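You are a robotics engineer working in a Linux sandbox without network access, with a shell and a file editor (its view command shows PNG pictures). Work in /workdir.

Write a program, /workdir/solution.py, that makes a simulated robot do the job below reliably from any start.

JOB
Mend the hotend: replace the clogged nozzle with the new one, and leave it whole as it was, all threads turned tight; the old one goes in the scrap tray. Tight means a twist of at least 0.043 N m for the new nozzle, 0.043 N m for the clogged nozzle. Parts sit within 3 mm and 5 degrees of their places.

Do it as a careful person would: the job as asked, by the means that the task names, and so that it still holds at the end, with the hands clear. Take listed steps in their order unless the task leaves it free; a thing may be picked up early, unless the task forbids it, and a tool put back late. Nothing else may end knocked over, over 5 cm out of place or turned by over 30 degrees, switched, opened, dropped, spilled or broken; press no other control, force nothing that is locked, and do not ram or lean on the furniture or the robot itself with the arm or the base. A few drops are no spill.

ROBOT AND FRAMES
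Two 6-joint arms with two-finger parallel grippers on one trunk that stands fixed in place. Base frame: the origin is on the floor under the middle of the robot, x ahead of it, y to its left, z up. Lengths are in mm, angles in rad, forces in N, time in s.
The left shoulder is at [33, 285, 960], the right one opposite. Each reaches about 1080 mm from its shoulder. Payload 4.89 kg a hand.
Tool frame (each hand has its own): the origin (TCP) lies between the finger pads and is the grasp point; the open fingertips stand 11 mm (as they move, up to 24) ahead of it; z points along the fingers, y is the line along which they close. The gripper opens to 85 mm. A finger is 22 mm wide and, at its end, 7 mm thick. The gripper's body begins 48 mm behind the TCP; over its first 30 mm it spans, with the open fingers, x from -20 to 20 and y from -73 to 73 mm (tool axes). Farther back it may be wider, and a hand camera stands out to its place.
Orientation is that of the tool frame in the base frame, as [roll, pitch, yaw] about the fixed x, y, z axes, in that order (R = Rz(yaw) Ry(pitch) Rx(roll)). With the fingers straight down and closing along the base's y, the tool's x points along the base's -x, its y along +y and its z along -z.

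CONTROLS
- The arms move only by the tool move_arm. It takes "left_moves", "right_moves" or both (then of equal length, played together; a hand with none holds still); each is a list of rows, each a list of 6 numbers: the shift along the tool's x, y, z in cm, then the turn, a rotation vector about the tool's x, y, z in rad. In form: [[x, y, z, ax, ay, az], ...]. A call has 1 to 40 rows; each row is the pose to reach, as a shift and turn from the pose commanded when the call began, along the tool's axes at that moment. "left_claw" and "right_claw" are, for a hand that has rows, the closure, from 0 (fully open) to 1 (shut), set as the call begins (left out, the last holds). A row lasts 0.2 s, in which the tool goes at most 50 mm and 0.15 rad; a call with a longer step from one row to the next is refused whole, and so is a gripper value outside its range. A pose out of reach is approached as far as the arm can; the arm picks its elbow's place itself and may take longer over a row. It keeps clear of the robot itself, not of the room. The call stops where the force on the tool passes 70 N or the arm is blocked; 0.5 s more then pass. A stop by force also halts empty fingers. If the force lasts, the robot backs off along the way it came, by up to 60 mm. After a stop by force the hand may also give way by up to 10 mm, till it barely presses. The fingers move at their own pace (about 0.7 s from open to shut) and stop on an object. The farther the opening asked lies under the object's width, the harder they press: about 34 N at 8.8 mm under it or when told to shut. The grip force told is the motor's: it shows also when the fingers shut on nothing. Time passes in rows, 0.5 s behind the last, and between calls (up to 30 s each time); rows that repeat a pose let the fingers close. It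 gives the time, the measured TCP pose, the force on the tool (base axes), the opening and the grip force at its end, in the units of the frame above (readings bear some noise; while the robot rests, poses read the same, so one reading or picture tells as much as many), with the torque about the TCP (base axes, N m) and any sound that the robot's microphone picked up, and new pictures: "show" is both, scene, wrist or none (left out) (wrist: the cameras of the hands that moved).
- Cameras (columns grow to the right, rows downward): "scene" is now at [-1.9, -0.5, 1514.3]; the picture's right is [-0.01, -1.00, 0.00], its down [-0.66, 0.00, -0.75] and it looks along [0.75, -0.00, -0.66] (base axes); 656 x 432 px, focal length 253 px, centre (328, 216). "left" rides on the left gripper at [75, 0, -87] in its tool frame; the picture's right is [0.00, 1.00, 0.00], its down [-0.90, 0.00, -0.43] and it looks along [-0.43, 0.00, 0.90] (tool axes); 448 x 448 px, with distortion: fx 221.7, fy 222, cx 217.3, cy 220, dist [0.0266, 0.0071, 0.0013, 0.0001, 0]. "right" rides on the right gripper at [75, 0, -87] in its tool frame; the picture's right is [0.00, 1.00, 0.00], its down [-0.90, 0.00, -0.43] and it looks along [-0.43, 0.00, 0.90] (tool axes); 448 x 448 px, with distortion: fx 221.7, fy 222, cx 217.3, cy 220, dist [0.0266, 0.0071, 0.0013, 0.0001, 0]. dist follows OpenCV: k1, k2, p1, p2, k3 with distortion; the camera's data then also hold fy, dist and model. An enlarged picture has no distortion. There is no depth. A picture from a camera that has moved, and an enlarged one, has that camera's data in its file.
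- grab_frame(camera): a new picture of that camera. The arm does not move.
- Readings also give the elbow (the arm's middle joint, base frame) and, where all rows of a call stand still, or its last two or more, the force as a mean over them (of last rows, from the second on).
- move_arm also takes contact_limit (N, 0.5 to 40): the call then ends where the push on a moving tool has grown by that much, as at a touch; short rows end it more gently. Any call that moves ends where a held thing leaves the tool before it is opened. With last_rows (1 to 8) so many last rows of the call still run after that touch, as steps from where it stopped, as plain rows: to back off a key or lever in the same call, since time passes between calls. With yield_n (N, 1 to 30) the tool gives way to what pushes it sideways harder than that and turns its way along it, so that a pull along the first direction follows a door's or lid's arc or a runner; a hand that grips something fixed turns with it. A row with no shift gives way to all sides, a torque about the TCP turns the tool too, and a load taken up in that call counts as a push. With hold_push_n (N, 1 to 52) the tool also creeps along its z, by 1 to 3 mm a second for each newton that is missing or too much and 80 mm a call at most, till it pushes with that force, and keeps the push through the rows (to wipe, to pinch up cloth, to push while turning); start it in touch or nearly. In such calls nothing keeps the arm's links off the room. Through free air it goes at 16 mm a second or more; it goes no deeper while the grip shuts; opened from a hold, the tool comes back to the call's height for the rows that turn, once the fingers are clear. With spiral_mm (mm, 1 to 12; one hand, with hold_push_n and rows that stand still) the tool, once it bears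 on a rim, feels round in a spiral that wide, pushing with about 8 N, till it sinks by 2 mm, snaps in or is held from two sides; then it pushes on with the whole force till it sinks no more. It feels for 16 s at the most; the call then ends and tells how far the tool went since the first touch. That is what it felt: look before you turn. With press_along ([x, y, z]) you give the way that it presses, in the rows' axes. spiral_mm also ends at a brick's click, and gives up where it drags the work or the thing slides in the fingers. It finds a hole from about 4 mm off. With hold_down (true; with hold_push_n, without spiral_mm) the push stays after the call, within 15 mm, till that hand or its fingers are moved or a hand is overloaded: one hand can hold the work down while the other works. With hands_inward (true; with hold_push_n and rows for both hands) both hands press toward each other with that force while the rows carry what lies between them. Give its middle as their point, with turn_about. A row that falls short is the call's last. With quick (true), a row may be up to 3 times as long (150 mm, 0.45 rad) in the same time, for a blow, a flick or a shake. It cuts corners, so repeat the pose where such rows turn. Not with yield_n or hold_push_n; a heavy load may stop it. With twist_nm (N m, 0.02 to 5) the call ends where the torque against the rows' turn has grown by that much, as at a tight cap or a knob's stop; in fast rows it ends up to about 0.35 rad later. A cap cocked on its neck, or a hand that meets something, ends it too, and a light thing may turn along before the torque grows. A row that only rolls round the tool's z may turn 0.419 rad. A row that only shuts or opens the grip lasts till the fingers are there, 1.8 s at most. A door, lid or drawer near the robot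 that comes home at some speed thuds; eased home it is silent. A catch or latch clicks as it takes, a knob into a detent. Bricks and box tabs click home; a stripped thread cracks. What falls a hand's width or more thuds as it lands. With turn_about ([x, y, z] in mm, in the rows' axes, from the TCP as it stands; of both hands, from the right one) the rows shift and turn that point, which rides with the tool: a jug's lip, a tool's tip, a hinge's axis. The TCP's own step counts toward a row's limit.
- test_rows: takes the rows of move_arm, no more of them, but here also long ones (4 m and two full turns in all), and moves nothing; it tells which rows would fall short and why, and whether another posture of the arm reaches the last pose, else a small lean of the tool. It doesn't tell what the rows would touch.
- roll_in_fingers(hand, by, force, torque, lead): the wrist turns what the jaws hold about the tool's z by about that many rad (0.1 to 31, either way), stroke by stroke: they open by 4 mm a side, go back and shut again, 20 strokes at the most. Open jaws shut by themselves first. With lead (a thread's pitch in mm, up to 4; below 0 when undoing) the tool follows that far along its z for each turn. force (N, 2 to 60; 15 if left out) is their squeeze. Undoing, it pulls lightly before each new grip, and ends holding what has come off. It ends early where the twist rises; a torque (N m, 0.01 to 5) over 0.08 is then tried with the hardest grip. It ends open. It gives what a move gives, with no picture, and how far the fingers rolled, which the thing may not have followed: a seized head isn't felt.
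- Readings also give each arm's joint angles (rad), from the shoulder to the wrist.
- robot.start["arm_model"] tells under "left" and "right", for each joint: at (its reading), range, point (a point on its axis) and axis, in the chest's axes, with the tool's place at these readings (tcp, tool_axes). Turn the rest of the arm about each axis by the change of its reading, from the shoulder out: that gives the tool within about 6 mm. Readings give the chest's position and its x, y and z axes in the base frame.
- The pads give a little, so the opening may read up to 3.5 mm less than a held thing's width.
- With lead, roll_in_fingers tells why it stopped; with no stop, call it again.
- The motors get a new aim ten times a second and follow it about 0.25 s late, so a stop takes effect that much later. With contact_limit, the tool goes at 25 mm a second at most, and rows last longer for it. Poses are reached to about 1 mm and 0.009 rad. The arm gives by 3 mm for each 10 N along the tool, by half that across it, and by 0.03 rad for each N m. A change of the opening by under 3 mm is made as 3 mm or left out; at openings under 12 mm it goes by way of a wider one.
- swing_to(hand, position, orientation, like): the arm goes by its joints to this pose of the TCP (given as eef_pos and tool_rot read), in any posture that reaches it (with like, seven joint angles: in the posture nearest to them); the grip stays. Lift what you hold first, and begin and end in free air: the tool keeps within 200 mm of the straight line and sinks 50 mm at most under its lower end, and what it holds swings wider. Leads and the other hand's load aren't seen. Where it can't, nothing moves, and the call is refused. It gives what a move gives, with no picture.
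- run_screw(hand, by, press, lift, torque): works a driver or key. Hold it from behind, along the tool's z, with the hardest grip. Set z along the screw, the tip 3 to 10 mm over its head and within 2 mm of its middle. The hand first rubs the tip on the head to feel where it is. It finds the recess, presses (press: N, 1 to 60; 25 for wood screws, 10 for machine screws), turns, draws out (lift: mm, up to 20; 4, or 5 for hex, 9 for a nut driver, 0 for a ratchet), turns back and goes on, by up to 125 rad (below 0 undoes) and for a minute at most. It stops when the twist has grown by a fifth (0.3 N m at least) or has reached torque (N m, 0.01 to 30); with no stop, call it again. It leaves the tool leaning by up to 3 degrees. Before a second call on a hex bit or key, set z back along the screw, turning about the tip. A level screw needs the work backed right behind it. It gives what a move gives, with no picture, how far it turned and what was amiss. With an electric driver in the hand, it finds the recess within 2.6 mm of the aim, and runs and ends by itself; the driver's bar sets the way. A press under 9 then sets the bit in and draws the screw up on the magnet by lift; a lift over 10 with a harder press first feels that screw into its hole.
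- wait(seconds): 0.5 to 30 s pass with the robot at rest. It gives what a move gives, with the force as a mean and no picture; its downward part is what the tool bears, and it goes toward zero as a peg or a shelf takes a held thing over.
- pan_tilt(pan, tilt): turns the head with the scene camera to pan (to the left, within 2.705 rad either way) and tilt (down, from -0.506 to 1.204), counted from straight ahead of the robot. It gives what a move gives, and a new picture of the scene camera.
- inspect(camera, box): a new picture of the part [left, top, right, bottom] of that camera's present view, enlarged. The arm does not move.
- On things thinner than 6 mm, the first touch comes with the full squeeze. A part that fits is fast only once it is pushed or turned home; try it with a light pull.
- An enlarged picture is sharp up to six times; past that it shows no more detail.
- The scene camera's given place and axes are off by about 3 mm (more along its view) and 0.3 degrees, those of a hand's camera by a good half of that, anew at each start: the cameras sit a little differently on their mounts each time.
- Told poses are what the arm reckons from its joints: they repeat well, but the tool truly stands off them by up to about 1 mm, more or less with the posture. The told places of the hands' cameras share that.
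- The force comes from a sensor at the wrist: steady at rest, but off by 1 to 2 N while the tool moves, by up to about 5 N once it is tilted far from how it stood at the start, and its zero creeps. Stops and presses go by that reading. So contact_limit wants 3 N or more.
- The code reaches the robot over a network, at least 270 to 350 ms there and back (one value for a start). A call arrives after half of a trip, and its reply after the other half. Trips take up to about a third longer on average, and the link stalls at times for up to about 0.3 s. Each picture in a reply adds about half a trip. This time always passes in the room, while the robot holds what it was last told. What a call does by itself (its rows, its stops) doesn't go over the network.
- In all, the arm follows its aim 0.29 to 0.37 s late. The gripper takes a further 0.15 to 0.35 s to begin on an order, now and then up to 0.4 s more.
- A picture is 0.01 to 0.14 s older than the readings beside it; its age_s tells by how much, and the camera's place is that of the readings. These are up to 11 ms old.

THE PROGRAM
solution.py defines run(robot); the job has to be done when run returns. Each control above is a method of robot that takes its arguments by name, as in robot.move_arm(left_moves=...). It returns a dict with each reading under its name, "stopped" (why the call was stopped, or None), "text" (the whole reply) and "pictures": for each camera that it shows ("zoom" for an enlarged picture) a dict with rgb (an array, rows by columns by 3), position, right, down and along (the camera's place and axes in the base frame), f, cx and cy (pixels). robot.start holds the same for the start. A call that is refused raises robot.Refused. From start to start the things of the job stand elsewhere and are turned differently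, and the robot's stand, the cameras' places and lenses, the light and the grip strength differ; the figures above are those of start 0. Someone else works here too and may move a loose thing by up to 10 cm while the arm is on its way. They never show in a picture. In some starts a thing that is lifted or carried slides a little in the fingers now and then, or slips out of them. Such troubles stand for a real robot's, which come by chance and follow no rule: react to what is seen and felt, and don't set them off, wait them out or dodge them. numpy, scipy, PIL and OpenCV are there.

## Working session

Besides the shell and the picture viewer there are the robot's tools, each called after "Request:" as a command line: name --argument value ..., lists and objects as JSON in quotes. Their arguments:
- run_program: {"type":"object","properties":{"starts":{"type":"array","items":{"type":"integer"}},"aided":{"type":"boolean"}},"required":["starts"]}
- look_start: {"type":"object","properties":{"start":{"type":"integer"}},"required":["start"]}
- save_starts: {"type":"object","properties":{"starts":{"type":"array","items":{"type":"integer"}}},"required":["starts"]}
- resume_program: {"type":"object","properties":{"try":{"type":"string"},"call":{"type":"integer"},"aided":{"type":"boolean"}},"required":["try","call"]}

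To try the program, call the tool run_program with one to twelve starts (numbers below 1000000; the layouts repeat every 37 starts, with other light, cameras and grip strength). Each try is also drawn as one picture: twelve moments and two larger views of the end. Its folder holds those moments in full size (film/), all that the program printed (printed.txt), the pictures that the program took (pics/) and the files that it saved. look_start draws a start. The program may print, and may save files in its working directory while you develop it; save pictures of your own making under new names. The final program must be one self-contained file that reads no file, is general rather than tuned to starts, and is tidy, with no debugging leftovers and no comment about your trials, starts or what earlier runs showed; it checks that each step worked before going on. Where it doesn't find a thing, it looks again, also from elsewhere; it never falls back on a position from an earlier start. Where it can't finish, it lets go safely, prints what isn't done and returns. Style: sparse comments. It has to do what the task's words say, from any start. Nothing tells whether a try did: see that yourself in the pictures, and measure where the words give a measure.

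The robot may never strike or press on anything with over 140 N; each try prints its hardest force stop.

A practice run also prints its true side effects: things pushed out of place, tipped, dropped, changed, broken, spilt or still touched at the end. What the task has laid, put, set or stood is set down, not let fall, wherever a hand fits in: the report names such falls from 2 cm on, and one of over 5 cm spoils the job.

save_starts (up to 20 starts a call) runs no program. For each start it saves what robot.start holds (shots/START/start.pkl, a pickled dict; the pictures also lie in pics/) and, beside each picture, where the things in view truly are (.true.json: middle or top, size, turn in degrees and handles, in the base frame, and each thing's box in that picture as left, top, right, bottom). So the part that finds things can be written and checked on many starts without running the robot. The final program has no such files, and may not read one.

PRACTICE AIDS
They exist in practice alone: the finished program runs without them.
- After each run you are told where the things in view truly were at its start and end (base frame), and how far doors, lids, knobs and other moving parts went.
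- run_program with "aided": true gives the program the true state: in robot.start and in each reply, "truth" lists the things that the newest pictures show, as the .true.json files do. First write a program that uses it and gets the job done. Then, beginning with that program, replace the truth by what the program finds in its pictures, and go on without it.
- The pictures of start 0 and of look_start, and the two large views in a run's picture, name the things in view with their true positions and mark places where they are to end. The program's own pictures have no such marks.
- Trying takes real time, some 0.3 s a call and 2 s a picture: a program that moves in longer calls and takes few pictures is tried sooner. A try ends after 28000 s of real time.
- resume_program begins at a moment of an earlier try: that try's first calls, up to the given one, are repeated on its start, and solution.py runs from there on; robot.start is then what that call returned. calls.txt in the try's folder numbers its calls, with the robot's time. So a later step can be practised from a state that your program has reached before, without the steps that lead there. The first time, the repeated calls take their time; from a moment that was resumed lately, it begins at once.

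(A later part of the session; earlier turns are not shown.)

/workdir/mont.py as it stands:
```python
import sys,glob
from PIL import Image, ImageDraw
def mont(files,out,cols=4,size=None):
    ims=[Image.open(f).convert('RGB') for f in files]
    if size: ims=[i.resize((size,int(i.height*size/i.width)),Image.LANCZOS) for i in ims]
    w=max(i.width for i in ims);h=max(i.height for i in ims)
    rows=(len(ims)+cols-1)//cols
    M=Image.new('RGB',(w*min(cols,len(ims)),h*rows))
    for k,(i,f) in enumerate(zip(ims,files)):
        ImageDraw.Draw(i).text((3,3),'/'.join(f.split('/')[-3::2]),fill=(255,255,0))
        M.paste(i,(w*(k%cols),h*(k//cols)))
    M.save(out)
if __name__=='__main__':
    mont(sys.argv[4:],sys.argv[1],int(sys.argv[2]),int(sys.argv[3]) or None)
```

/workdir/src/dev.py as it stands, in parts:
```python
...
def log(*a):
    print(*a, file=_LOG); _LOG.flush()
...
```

Request:
run_program --starts '[0]' --aided true

```text
start 0: the program ran to its end; ended at 516 s after 121 calls; force stops 0; side effects: nz sock is still touched; picture: runs/018_start0/film.png
truly, at the start (base frame, mm): new nozzle middle [859.0, 36.0, 746.0], turned 73.0 degrees; silicone sock middle [823.0, -52.0, 811.0], turned -90.0 degrees; scrap top [943.0, -156.0, 744.0], turned -92.0 degrees; brown mailer left front ear middle [704.0, -474.0, 741.0], turned to -0.0 degrees (shut 90.0, open 0.0); bearing pack middle [783.0, -302.0, 748.0], turned -6.0 degrees; brown mailer left inner wall middle [784.0, -400.0, 741.0], turned to 0.0 degrees (shut 90.0, open 0.0); brown mailer left wall top middle [784.0, -432.0, 741.0], turned to 0.0 degrees (shut 90.0, open 0.0); brown mailer left outer wall middle [784.0, -464.0, 741.0], turned to -0.0 degrees (shut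 90.0, open 0.0); brown mailer front wall middle [703.0, -582.0, 741.0], turned to 0.0 degrees (shut 90.0, open 0.0)
truly, at the end (base frame, mm): new nozzle middle [823.0, -52.0, 807.0], turned -155.0 degrees; silicone sock middle [727.0, -169.0, 786.0], turned -91.0 degrees; scrap top [943.0, -156.0, 744.0], turned -92.0 degrees; bearing pack middle [783.0, -302.0, 748.0], turned -6.0 degrees; scrap tray middle [943.0, -156.0, 751.0], turned -92.0 degrees; brown mailer left inner wall middle [784.0, -400.0, 741.0], turned to 0.0 degrees (shut 90.0, open 0.0); brown mailer left outer wall middle [784.0, -464.0, 741.0], turned to -0.0 degrees (shut 90.0, open 0.0); brown mailer left front ear middle [704.0, -474.0, 741.0], turned to -0.0 degrees (shut 90.0, open 0.0); leaflet middle [1168.0, -121.0, 873.0], turned -79.0 degrees
truly, parts that move: brown mailer left front ear turns from 90 (shut) to 0 (open) degrees: -0 at the start, -0 to -0 on the way, -0 at the end; brown mailer left inner wall turns from 90 (shut) to 0 (open) degrees: 0 at the start, 0 to 0 on the way, 0 at the end; brown mailer left wall top turns from 90 (shut) to 0 (open) degrees: 0 at the start, 0 to 0 on the way, 0 at the end; brown mailer left outer wall turns from 90 (shut) to 0 (open) degrees: -0 at the start, -0 to -0 on the way, -0 at the end; brown mailer front wall turns from 90 (shut) to 0 (open) degrees: 0 at the start, 0 to 0 on the way, 0 at the end; brown mailer right front ear turns from 90 (shut) to 0 (open) degrees: -0 at the start, -0 to -0 on the way, -0 at the end; brown mailer right outer wall turns from 90 (shut) to 0 (open) degrees: -0 at the start, -0 to -0 on the way, -0 at the end; brown mailer right wall top turns from 90 (shut) to 0 (open) degrees: 0 at the start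, 0 to 0 on the way, 0 at the end
n
    held = self.lift_sock(21)
  File "solution.py", line 1025, in lift_sock
    return self.sock_in_hand(held)
           ~~~~~~~~~~~~~~~~~^^^^^^
  File "solution.py", line 1011, in sock_in_hand
    raise Trouble('the sock is not in the fingers')
<run_path>.Trouble: the sock is not in the fingers
```

```bash
cd /workdir; cat > lg.sh <<'E'
#!/bin/sh
# lg.sh RUNDIR [grep]: compact log
sed -e "s/\[('.*//" -e 's/  */ /g' -e 's/\[ /[/g' runs/$1/log.txt | grep -v '^#[0-9]* inspect' | cut -c1-${W:-230}
E
chmod +x lg.sh; ./lg.sh 018_start0 | head -150; python3 mont.py /tmp/m.png 6 310 $(ls runs/018_start0/fit_*.jpg | tail -n +6)
```

```text
#1 4 L travel<find_bench [480.3 449.5 1019.7] F [0.6 -0.7 -0.2] tz 0.0 o 85.3 0.1 
#2 7 R travel<find_bench [479.8 -569.8 1020.1] F [0.2 0.4 0.1] tz 0.01 o 85.3 0.0 
#3 pan_tilt find_bench 
#4 pan_tilt find_bench 
#5 grab_frame scene scene_views<find_bench 
 fit find_bench [6] [829.8 -57.2 740. ] moved [1.5 0.2 -0. ] turn 0.1 share 0.87
#7 16 L face<overview<find_bench [807.4 75.1 978. ] F [1. -0.3 -0.3] tz 0.0 o 85.3 0.1 
 fit calibrate<find_bench [9, 10] [808.2 73.4 977.8] moved [0.8 -1.7 -0.2] turn 0.0 share 0.97
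#11 23 L travel<park<find_bench [480.6 450.3 1019.5] F [0.8 0. 0. ] tz 0.0 o 85.3 0.0 
#12 28 R face<overview<find_bench [825.6 -181.3 983.2] F [-0.5 0.8 0.3] tz -0.05 o 85.3 0.0 
 fit calibrate<find_bench [14, 15] [825.4 -179.8 983.4] moved [-0.2 1.5 0.2] turn 0.0 share 1.0
 fit measure_hotend<find_bench [13] [824.7 -52.1 739.4] moved [-5.1 5.1 -0.6] turn 0.5 share 0.64
#16 33 R travel<measure_hotend<find_bench [824.3 -52.5 868.9] F [-0.1 0.2 0.2] tz 0.01 o 85.3 0.1 
 fit measure_hotend<find_bench [17] [822.7 -51.8 820.9] moved [-2. 0.3 0. ] turn 0.3 share 1.0
#18 43 R travel<measure_hotend<find_bench [823. -51.6 868.5] F [0. 0.3 0.5] tz 0.0 o 85.3 0.0 
 fit measure_hotend<find_bench [17, 19] [822.7 -52.3 822.1] moved [0. -0.5 1.1] turn 0.5 share 0.77
#20 48 R travel<measure_hotend<find_bench [823.1 -52.2 870.8] F [0.1 0.1 0. ] tz 0.0 o 85.3 0.1 
 fit measure_hotend<find_bench [17, 19, 21] [822.7 -52.7 821.6] moved [-0. -0.4 -0.5] turn 0.3 share 0.86
 fit find_tray<chart [6, 8, 13] [943.4 -157. 740.1] moved [-1.3 0.8 -0. ] turn 1.4 share 0.8
#22 51 R travel<take_sock_off [821.9 -52.7 868.8] F [0.2 0.1 -0.3] tz -0.01 o 45.1 0.1 
#23 55 R approach<lift_sock<take_sock_off [823.4 -52.5 827.2] F [0. 0.4 0.3] tz 0.02 o 45.1 0.1 
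#24 56 R settle<approach<lift_sock [822.2 -53.6 827.3] F [0.6 0.2 -0.1] tz 0.0 o 45.1 0.1 
#25 58 R settle<approach<lift_sock [823.2 -52.6 827.4] F [0.5 0.2 0.1] tz 0.0 o 45.1 0.1 
#26 59 R settle<approach<lift_sock [822.3 -52.4 826.4] F [0. 0. 0.1] tz 0.0 o 45.1 0.1 
#27 61 R grip<lift_sock<take_sock_off [822.2 -52.1 826.5] F [0.2 2. -0.6] tz -0.01 o 27.3 8.1 ['heard: pop'] 
#28 64 R shift<lift_sock<take_sock_off [822.2 -52.3 863. ] F [0.1 0.4 -0.7] tz -0.01 o 27.3 7.8 
 fit sock_in_hand<lift_sock [29] [823. -53.6 857.7] moved [0.3 -0.6 -0.4] turn 1.8 share 0.83
#30 69 R set_down<put_sock_aside<take_sock_off [723.9 -168.2 801. ] F [-0.6 0.1 -0.7] tz 0.0 o 27.3 8.0 
#31 72 R approach<lower<set_down [723.3 -168.3 774.5] F [0.2 0.3 0.1] tz 0.02 o 27.3 8.1 
#32 73 R settle<approach<lower [723.2 -169.4 773.5] F [0.4 0.5 0. ] tz 0.02 o 27.3 8.5 
#33 74 R settle<approach<lower [724.5 -168.6 774.3] F [-0.2 0.8 -0.1] tz 0.0 o 27.3 7.9 
#34 76 R settle<approach<lower [723.6 -168.5 774.3] F [0.2 0.7 -0.3] tz 0.0 o 27.3 7.9 
#35 78 R touch<lower<set_down [723.4 -168.5 765.4] F [0.1 0.8 0.4] tz 0.01 o 27.3 7.7 ['TOUCH'] 
#36 80 R set_down<put_sock_aside<take_sock_off [723.4 -168.5 765.4] F [0.1 0.4 -0.2] tz 0.01 o 44.7 0.0 
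#37 83 R shift<set_down<put_sock_aside [723.5 -168.7 811.5] F [-0.2 0.2 -0.4] tz -0.01 o 44.7 0.1 
#38 87 R travel<grip_collar<unscrew [821.5 -52.6 867.6] F [-0.3 0.5 -0.1] tz 0.0 o 25.6 0.0 
#39 90 R approach<grip_collar<unscrew [823.3 -52.9 835.8] F [0.1 0.1 -0.1] tz 0.02 o 25.6 0.0 
#40 91 R settle<approach<grip_collar [823.1 -52.7 835.8] F [0.3 0.5 0.1] tz 0.01 o 25.6 0.0 
#41 93 R settle<approach<grip_collar [822.3 -52.6 836.1] F [0.1 -0.2 -0.1] tz 0.0 o 25.6 0.1 
#42 94 R settle<approach<grip_collar [822.3 -52.7 836. ] F [0.4 0.9 0. ] tz 0.0 o 25.6 0.0 
#43 162 R roll<unscrew [822.8 -51.7 838.7] F [0.2 0. -0.3] tz 0.0 o 19.5 0.0 ['fingers rolled: -15.533', 'strokes: 6'] 
#44 224 R roll<unscrew [823.6 -51.5 846.4] F [0.3 0.5 -1.1] tz -0.01 o 12.8 33.9 ['fingers rolled: -12.566', 'strokes: 5', 'stopped: it has come off its thread and is still held'] 
#45 225 R grip<unscrew [823.6 -51.5 846.4] F [0.5 0.2 -1.2] tz -0.01 o 12.8 33.8 
#46 228 R shift<unscrew [823.4 -51.5 882.3] F [0. 0.8 -1.3] tz -0.01 o 12.8 33.8 
#47 231 R face<spot_tray<scrap [933.2 -126.5 930.5] F [-0.6 1. -0.6] tz -0.06 o 12.8 33.6 
 fit find_tray<spot_tray [48] [943.1 -155.6 740.1] moved [-0.3 1.4 -0. ] turn 2.0 share 0.82
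#49 241 R set_down<scrap [937.9 -160.1 827.8] F [0.3 1.4 0.4] tz -0.09 o 12.8 33.4 
#50 244 R set_down<scrap [931.7 -164.6 821.2] F [0.6 1.8 0.2] tz -0.1 o 12.8 33.7 
#51 246 R approach<lower<set_down [930.5 -164.4 794.1] F [0.8 1. 0.6] tz -0.04 o 12.8 33.6 
#52 248 R settle<approach<lower [931.7 -163.2 794.3] F [0.6 1.2 0. ] tz -0.07 o 12.8 33.6 
#53 249 R settle<approach<lower [931.6 -165.2 794.3] F [0.4 1.2 -0.1] tz -0.07 o 12.8 34.0 
#54 250 R settle<approach<lower [931.9 -164.1 794.1] F [0.8 0.9 -0.1] tz -0.04 o 12.8 33.6 
#55 253 R touch<lower<set_down [931.7 -164.4 787.2] F [0.9 1. 1.5] tz -0.04 o 12.8 33.8 ['TOUCH'] 
#56 255 R set_down<scrap [931.7 -164.4 787.2] F [0.8 1.2 1.2] tz -0.05 o 24.4 0.1 
#57 258 R shift<set_down<scrap [931.7 -164. 832.9] F [-0.3 1.5 -0.6] tz -0.14 o 24.4 0.1 
#58 260 R face<scrap [914.6 -160.9 841.3] F [0.7 0.9 -0.1] tz -0.07 o 24.4 0.1 
#60 264 R face<spot_nozzle<fetch_new [828. 22.1 864. ] F [0.6 0.9 0. ] tz -0.05 o 24.4 0.0 
 fit nozzle_near<spot_nozzle [61] [855.6 28.2 746.5] moved [0.1 0.2 -0.2] turn 2.9 share 1.0
 fit nozzle_near<spot_nozzle [61] [855.6 28.2 746.5] moved [-0. 0. -0.2] turn 2.1 share 1.0
#62 272 R travel<pinch<take_any_way [855.3 27.8 803.4] F [0.5 0.3 0.3] tz 0.0 o 40.3 0.0 
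 fit nozzle_near<pinch [63] [856.7 28.2 746.6] moved [-0.4 -1.4 -0. ] turn 2.5 share 0.95
 fit nozzle_near<pinch [63] [856.7 28.2 746.6] moved [-0. -0. -0.] turn 1.2 share 0.95
#64 275 R grip<pinch<take_any_way [855.4 27.7 803.5] F [0.5 0.6 0.2] tz 0.0 o 27.3 0.1 
#65 278 R approach<lower<pinch [857.1 28.1 771.5] F [0.2 0.4 -0.3] tz 0.01 o 27.3 0.1 
#66 279 R settle<approach<lower [856.3 28.5 773.3] F [0. 0.4 -0.2] tz 0.0 o 27.3 0.2 
#67 281 R settle<approach<lower [856.9 28.4 771.5] F [-0.3 0.5 -0.5] tz 0.0 o 27.3 0.1 
#68 282 R settle<approach<lower [856.9 28.3 771.5] F [-0.1 0.4 -0.4] tz 0.0 o 27.3 0.1 
#69 285 R touch<lower<pinch [857.1 28.2 763.4] F [-0.2 -0.1 0.8] tz 0.02 o 27.5 0.1 ['TOUCH'] 
#70 286 R pinch<take_any_way<fetch_new [857. 28.2 764.4] F [0.1 -0.1 0.2] tz 0.01 o 27.3 0.0 
#71 288 R grip<pinch<take_any_way [857. 28.2 764.4] F [0.5 -0.3 0.1] tz 0.01 o 12.8 33.3 
#72 291 R shift<pinch<take_any_way [856.1 28.2 804.6] F [0.2 -0.2 -0.4] tz -0.01 o 12.8 33.2 
#73 296 R set_down<lay_out<fetch_new [703.2 -43.3 798.9] F [-0.4 0.2 0.3] tz 0.02 o 12.8 33.9 
#74 298 R approach<lower<set_down [702.6 -43.1 772.1] F [0.6 -0.3 0.1] tz 0.02 o 12.8 34.1 
#75 301 R touch<lower<set_down [702.6 -42.8 764.4] F [0.2 0.1 1.1] tz 0.01 o 12.8 34.0 ['TOUCH'] 
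#76 303 R set_down<lay_out<fetch_new [702.6 -42.8 764.4] F [0.1 0.2 0.2] tz 0.01 o 27.3 0.1 
#77 306 R shift<set_down<lay_out [703.3 -43.2 809.8] F [0.2 0.1 -0.8] tz -0.01 o 27.3 0.0 
#78 309 R face<spot_nozzle<fetch_new [695.2 -71.4 865.5] F [0.8 0.1 -0.6] tz 0.04 o 27.3 0.0 
 fit nozzle_near<spot_nozzle [79] [701.3 -45.8 746.5] moved [-0.8 0.2 -0.1] turn 4.2 share 0.94
 fit nozzle_near<spot_nozzle [79] [701.3 -45.8 746.5] moved [-0. 0. -0.1] turn 2.6 share 0.94
#80 319 R travel<pinch<fetch_new [691.8 -43.2 803.2] F [0.2 1.9 0.7] tz -0.25 o 40.3 0.0 
 fit nozzle_near<pinch [81] [702.1 -45. 746.5] moved [-0.5 0.1 -0.1] turn 4.1 share 0.96
 fit nozzle_near<pinch [81] [702.1 -45. 746.5] moved [-0. 0. -0.1] turn 2.2 share 0.96
#82 321 R grip<pinch<fetch_new [691.9 -43.2 803.2] F [0.1 1.5 0.5] tz -0.21 o 27.3 0.0 
#83 324 R approach<lower<pinch [693.9 -43.1 773.4] F [-0.7 1.4 0.7] tz -0.19 o 27.3 0.0 
#84 326 R settle<approach<lower [692.7 -43.2 772.4] F [-0.3 1.5 0.8] tz -0.2 o 27.3 0.2 
#85 327 R settle<approach<lower [693.8 -42.3 773.5] F [-0.8 1.4 0.4] tz -0.18 o 27.3 0.1 
#86 328 R settle<approach<lower [692.6 -43.2 772.5] F [-0.6 1.3 0.1] tz -0.18 o 27.3 0.1 
#87 331 R touch<lower<pinch [693.4 -43.1 764.4] F [-0.3 1.7 0.8] tz -0.21 o 27.3 0.1 ['TOUCH'] 
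#88 332 R pinch<fetch_new<insert [693.4 -43. 765.2] F [-0.4 1.6 0.3] tz -0.21 o 27.3 0.1 
#89 334 R grip<pinch<fetch_new [693.5 -43. 765.2] F [-0.2 1.5 0.4] tz -0.2 o 12.8 34.2 
#90 337 R shift<pinch<fetch_new [693.4 -43.3 805.5] F [-0.5 1.5 0. ] tz -0.21 o 12.8 34.1 
#91 344 R travel<insert [808.2 -63. 875.4] F [0.9 0.9 0.2] tz -0.05 o 12.8 33.6 
#92 346 R approach<insert [808.3 -63.1 858.6] F [0.8 1.1 0.2] tz -0.08 o 12.8 33.9 
#93 347 R settle<approach<insert [807.5 -63.6 857.8] F [1.2 0.9 0. ] tz -0.03 o 12.8 33.7 
#94 349 R settle<approach<insert [807.5 -63.6 858.9] F [0.6 0.7 0.3] tz -0.06 o 12.8 34.4 
#95 350 R settle<approach<insert [807.3 -63.7 857.7] F [0.8 0.6 0.6] tz -0.03 o 12.8 34.1 
#96 355 L face<insert [786.1 1. 872.2] F [0.4 0. 0.7] tz -0.04 o 85.3 0.1 
 fit sight_nozzle<insert [97] [822.6 -52.9 740.1] moved [-0.1 -0.2 0. ] turn 0.0 share 0.83
 fit sight_nozzle<insert [98] [822.8 -51.3 739.3] moved [0.2 1.7 -0.8] turn 0.0 share 0.77
 fit sight_nozzle<insert [97, 98] [822.2 -53.4 848.6] moved [-0. -0.4 0.6] turn 1.8 share 0.89
#99 358 R approach<insert [808.1 -63.1 848. ] F [1. 0.8 0.2] tz -0.03 o 12.8 33.8 
#100 360 R settle<approach<insert [807.4 -63.1 847.8] F [1. 1.2 0.6] tz -0.06 o 12.8 34.0 
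#101 361 R settle<approach<insert [807.2 -64.1 846.9] F [0.7 1.6 -0.1] tz -0.12 o 12.8 33.7 
#102 363 R settle<approach<insert [808.5 -63. 848. ] F [-0.1 1.1 -0.1] tz -0.13 o 12.8 33.1 
#103 365 R touch<insert [807.1 -63.8 833.3] F [1.1 1.4 0.4] tz -0.07 o 12.8 34.1 
#104 368 R insert [807.1 -63.7 833.3] F [1. 1. 0.7] tz -0.06 o 21.6 0.1 
#105 370 R shift<insert [781.8 -82. 865.9] F [1. 1.9 0.6] tz -0.15 o 21.6 0.1 
#106 376 L travel<park<insert [479.9 451. 1017.8] F [1.3 -0.1 0.3] tz -0.01 o 85.3 0.1 
#107 380 R travel<grip_collar<tighten [822.3 -52.7 871.8] F [-0.4 -0.3 -0.3] tz 0.01 o 25.6 0.1 
#108 383 R approach<grip_collar<tighten [822.5 -52.6 839.6] F [-0.1 0.4 0.2] tz 0.03 o 25.6 0.2 
#109 447 R roll<tighten [823.1 -51.8 837. ] F [-0.5 -0.1 0. ] tz 0.01 o 19.5 0.0 ['fingers rolled: 18.151', 'strokes: 7'] 
#110 494 R roll<tighten [823. -51.9 835.4] F [-0.6 0.4 -0.2] tz 0.01 o 19.5 0.0 ['fingers rolled: 7.226', 'strokes: 5', 'stopped: the twist at the wrist rose to the torque asked for'] 
#111 496 R grip<tighten [823.1 -51.9 835.4] F [-0.2 0.6 0. ] tz 0.0 o 12.8 33.9 
#112 497 R tighten [823.1 -51.9 835.4] F [-0.2 -0.1 0.7] tz 0.17 o 12.8 34.0 
#113 499 R tighten [823.1 -51.9 835.4] F [-0.4 -0.1 0.4] tz 0.02 o 25.6 0.0 
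#114 502 R shift<tighten [823. -51.6 871.6] F [-0.3 0. 0. ] tz 0.0 o 25.6 0.1 
 fit nozzle_height<tighten [115] [822.6 -52.7 815.7] moved [-0.1 0.1 -0.7] turn 0.5 share 0.64
#116 506 R travel<spot_sock<put_sock_on [724. -169.1 808.1] F [-0.8 -0.3 0.2] tz 0.01 o 44.7 0.1 
 fit sock_candidates<sock_near [117] [724.3 -169.4 760.6] moved [0. -0. -0.1] turn 0.1 share 1.0
#118 510 R approach<lift_sock<put_sock_on [724. -169.2 766.1] F [-0.6 0.2 0.7] tz 0.04 o 44.7 0.0 
#119 512 R grip<lift_sock<put_sock_on [724. -169.2 766.2] F [-0.3 0.2 0.7] tz 0.03 o 22.1 3.3 
#120 515 R shift<lift_sock<put_sock_on [724.5 -169.5 801.8] F [0.4 -0.7 -0.4] tz 0.01 o 22.1 3.3 
 fit sock_in_hand<lift_sock [121] [724.8 -169.7 796.2] moved [0. 0. 0.] turn 0.0 share 0.0
!! TROUBLE ('the sock is not in the fingers',) sock_in_hand<lift_sock<put_sock_on
Traceback (most recent call last):
 File "solution.py", line 1286, in run
 try: _run(_SPY[0])
 ~~~~^^^^^^^^^
 File "solution.py", line 1223, in run
 Job(robot).run()
 ~~~~~~~~~~~~~~^^
 File "solution.py", line 1217, in run
 step()
 ~~~~^^
 File "solution.py", line 1201, in put_sock_on
 held = self.lift_sock(21)
 File "solution.py", line 1025, in lift_sock
 return self.sock_in_hand(held)
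 ~~~~~~~~~~~~~~~~~^^^^^^
 File "solution.py", line 1011, in sock_in_hand
 raise Trouble('the sock is not in the fingers')
<run_path>.Trouble: the sock is not in the fingers
```

View /tmp/m.png

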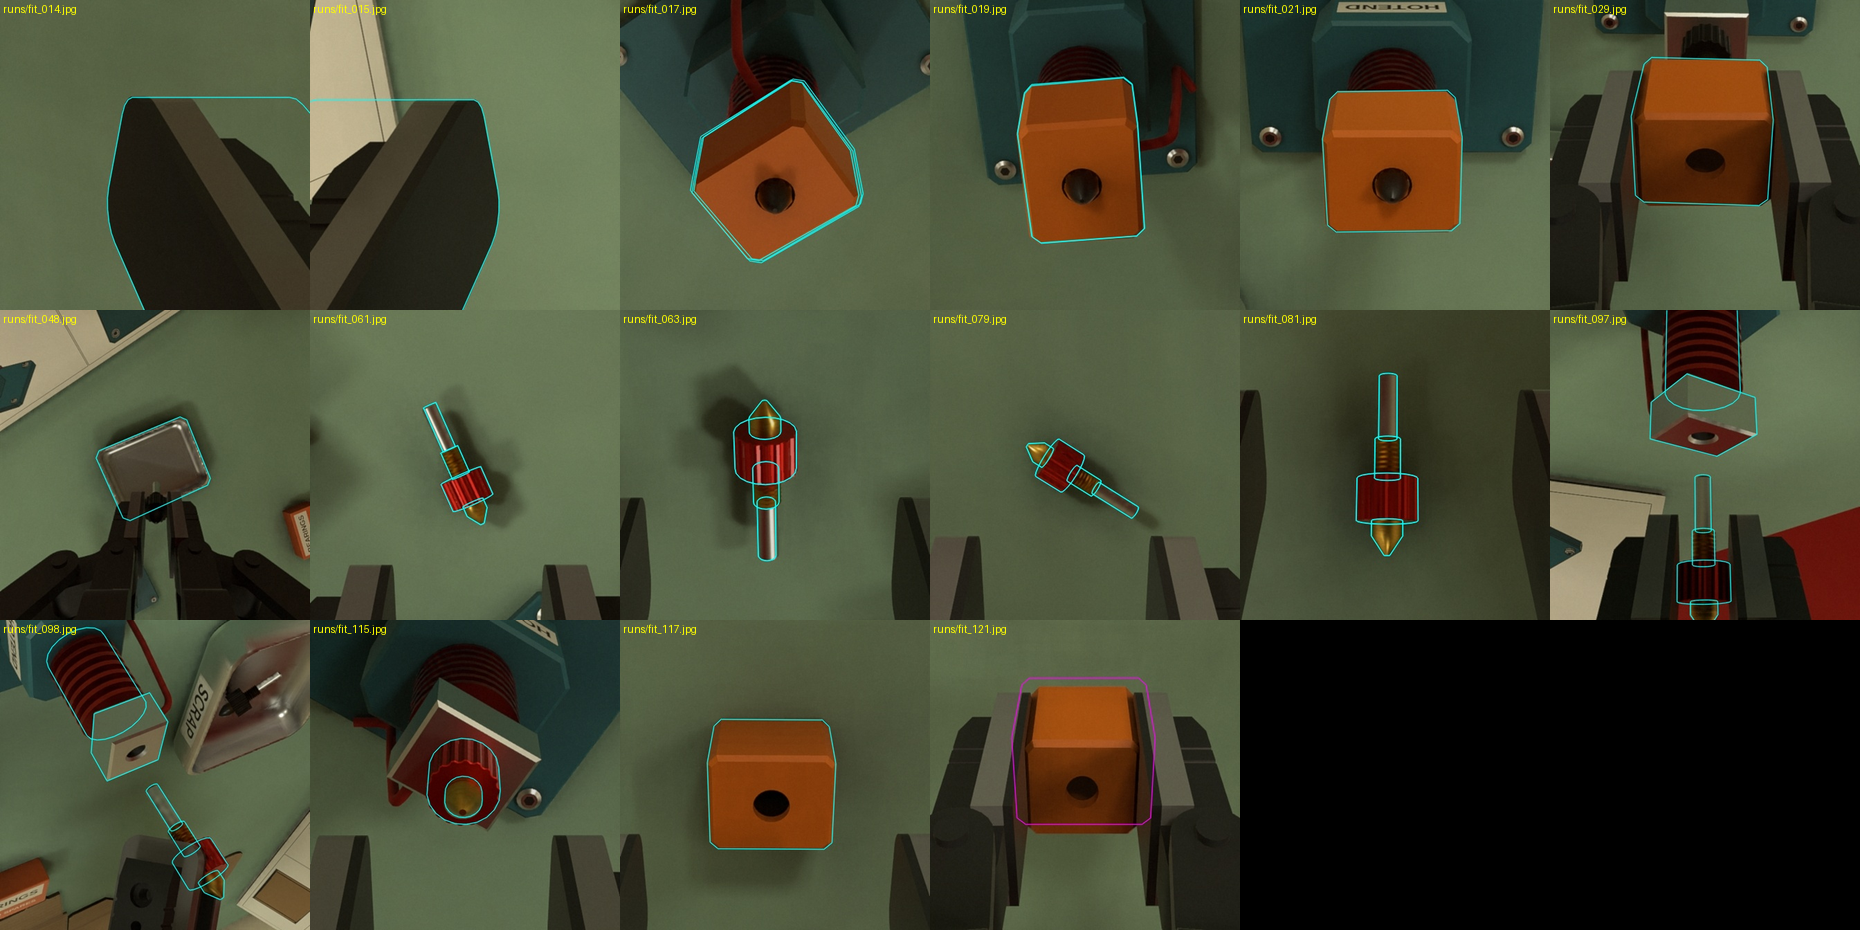

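```bash
cd /workdir && grep -E '^#(29|59|117|121) ' runs/018_start0/log.txt | cut -c1-250; python3 mont.py /tmp/m.png 4 448 runs/018_start0/pics/{059,013,008}_zoom.png runs/018_start0/fit_098.jpg
```

```text
#29 inspect right sock_in_hand<lift_sock<take_sock_off [('new no', [859.0, 36.0, 746.0]), ('silico', [823.0, -52.0, 848.0]), ('clogge', [823.0, -52.0, 807.0]), ('scrap ', [943.0, -156.0, 751.0])] 
#59 inspect right nozzle_near<scrap [('new no', [859.0, 36.0, 746.0]), ('silico', [724.0, -169.0, 750.0]), ('clogge', [937.0, -161.0, 751.0]), ('scrap ', [943.0, -156.0, 751.0])] 
#117 inspect right sock_near<spot_sock<put_sock_on [('new no', [823.0, -52.0, 807.0]), ('silico', [724.0, -169.0, 750.0]), ('scrap ', [943.0, -156.0, 751.0])] 
#121 inspect right sock_in_hand<lift_sock<put_sock_on [('new no', [823.0, -52.0, 807.0]), ('silico', [727.0, -169.0, 786.0]), ('scrap ', [943.0, -156.0, 751.0])] Traceback (most recent call last):
  File "/workdir/mont.py", line 14, in <module>
    mont(sys.argv[4:],sys.argv[1],int(sys.argv[2]),int(sys.argv[3]) or None)
    ~~~~^^^^^^^^^^^^^^^^^^^^^^^^^^^^^^^^^^^^^^^^^^^^^^^^^^^^^^^^^^^^^^^^^^^^
  File "/workdir/mont.py", line 4, in mont
    ims=[Image.open(f).convert('RGB') for f in files]
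         ~~~~~~~~~~^^^
    fp = builtins.open(filename, "rb")
FileNotFoundError: [Errno 2] No such file or directory: 'runs/018_start0/pics/059_zoom.png'
```

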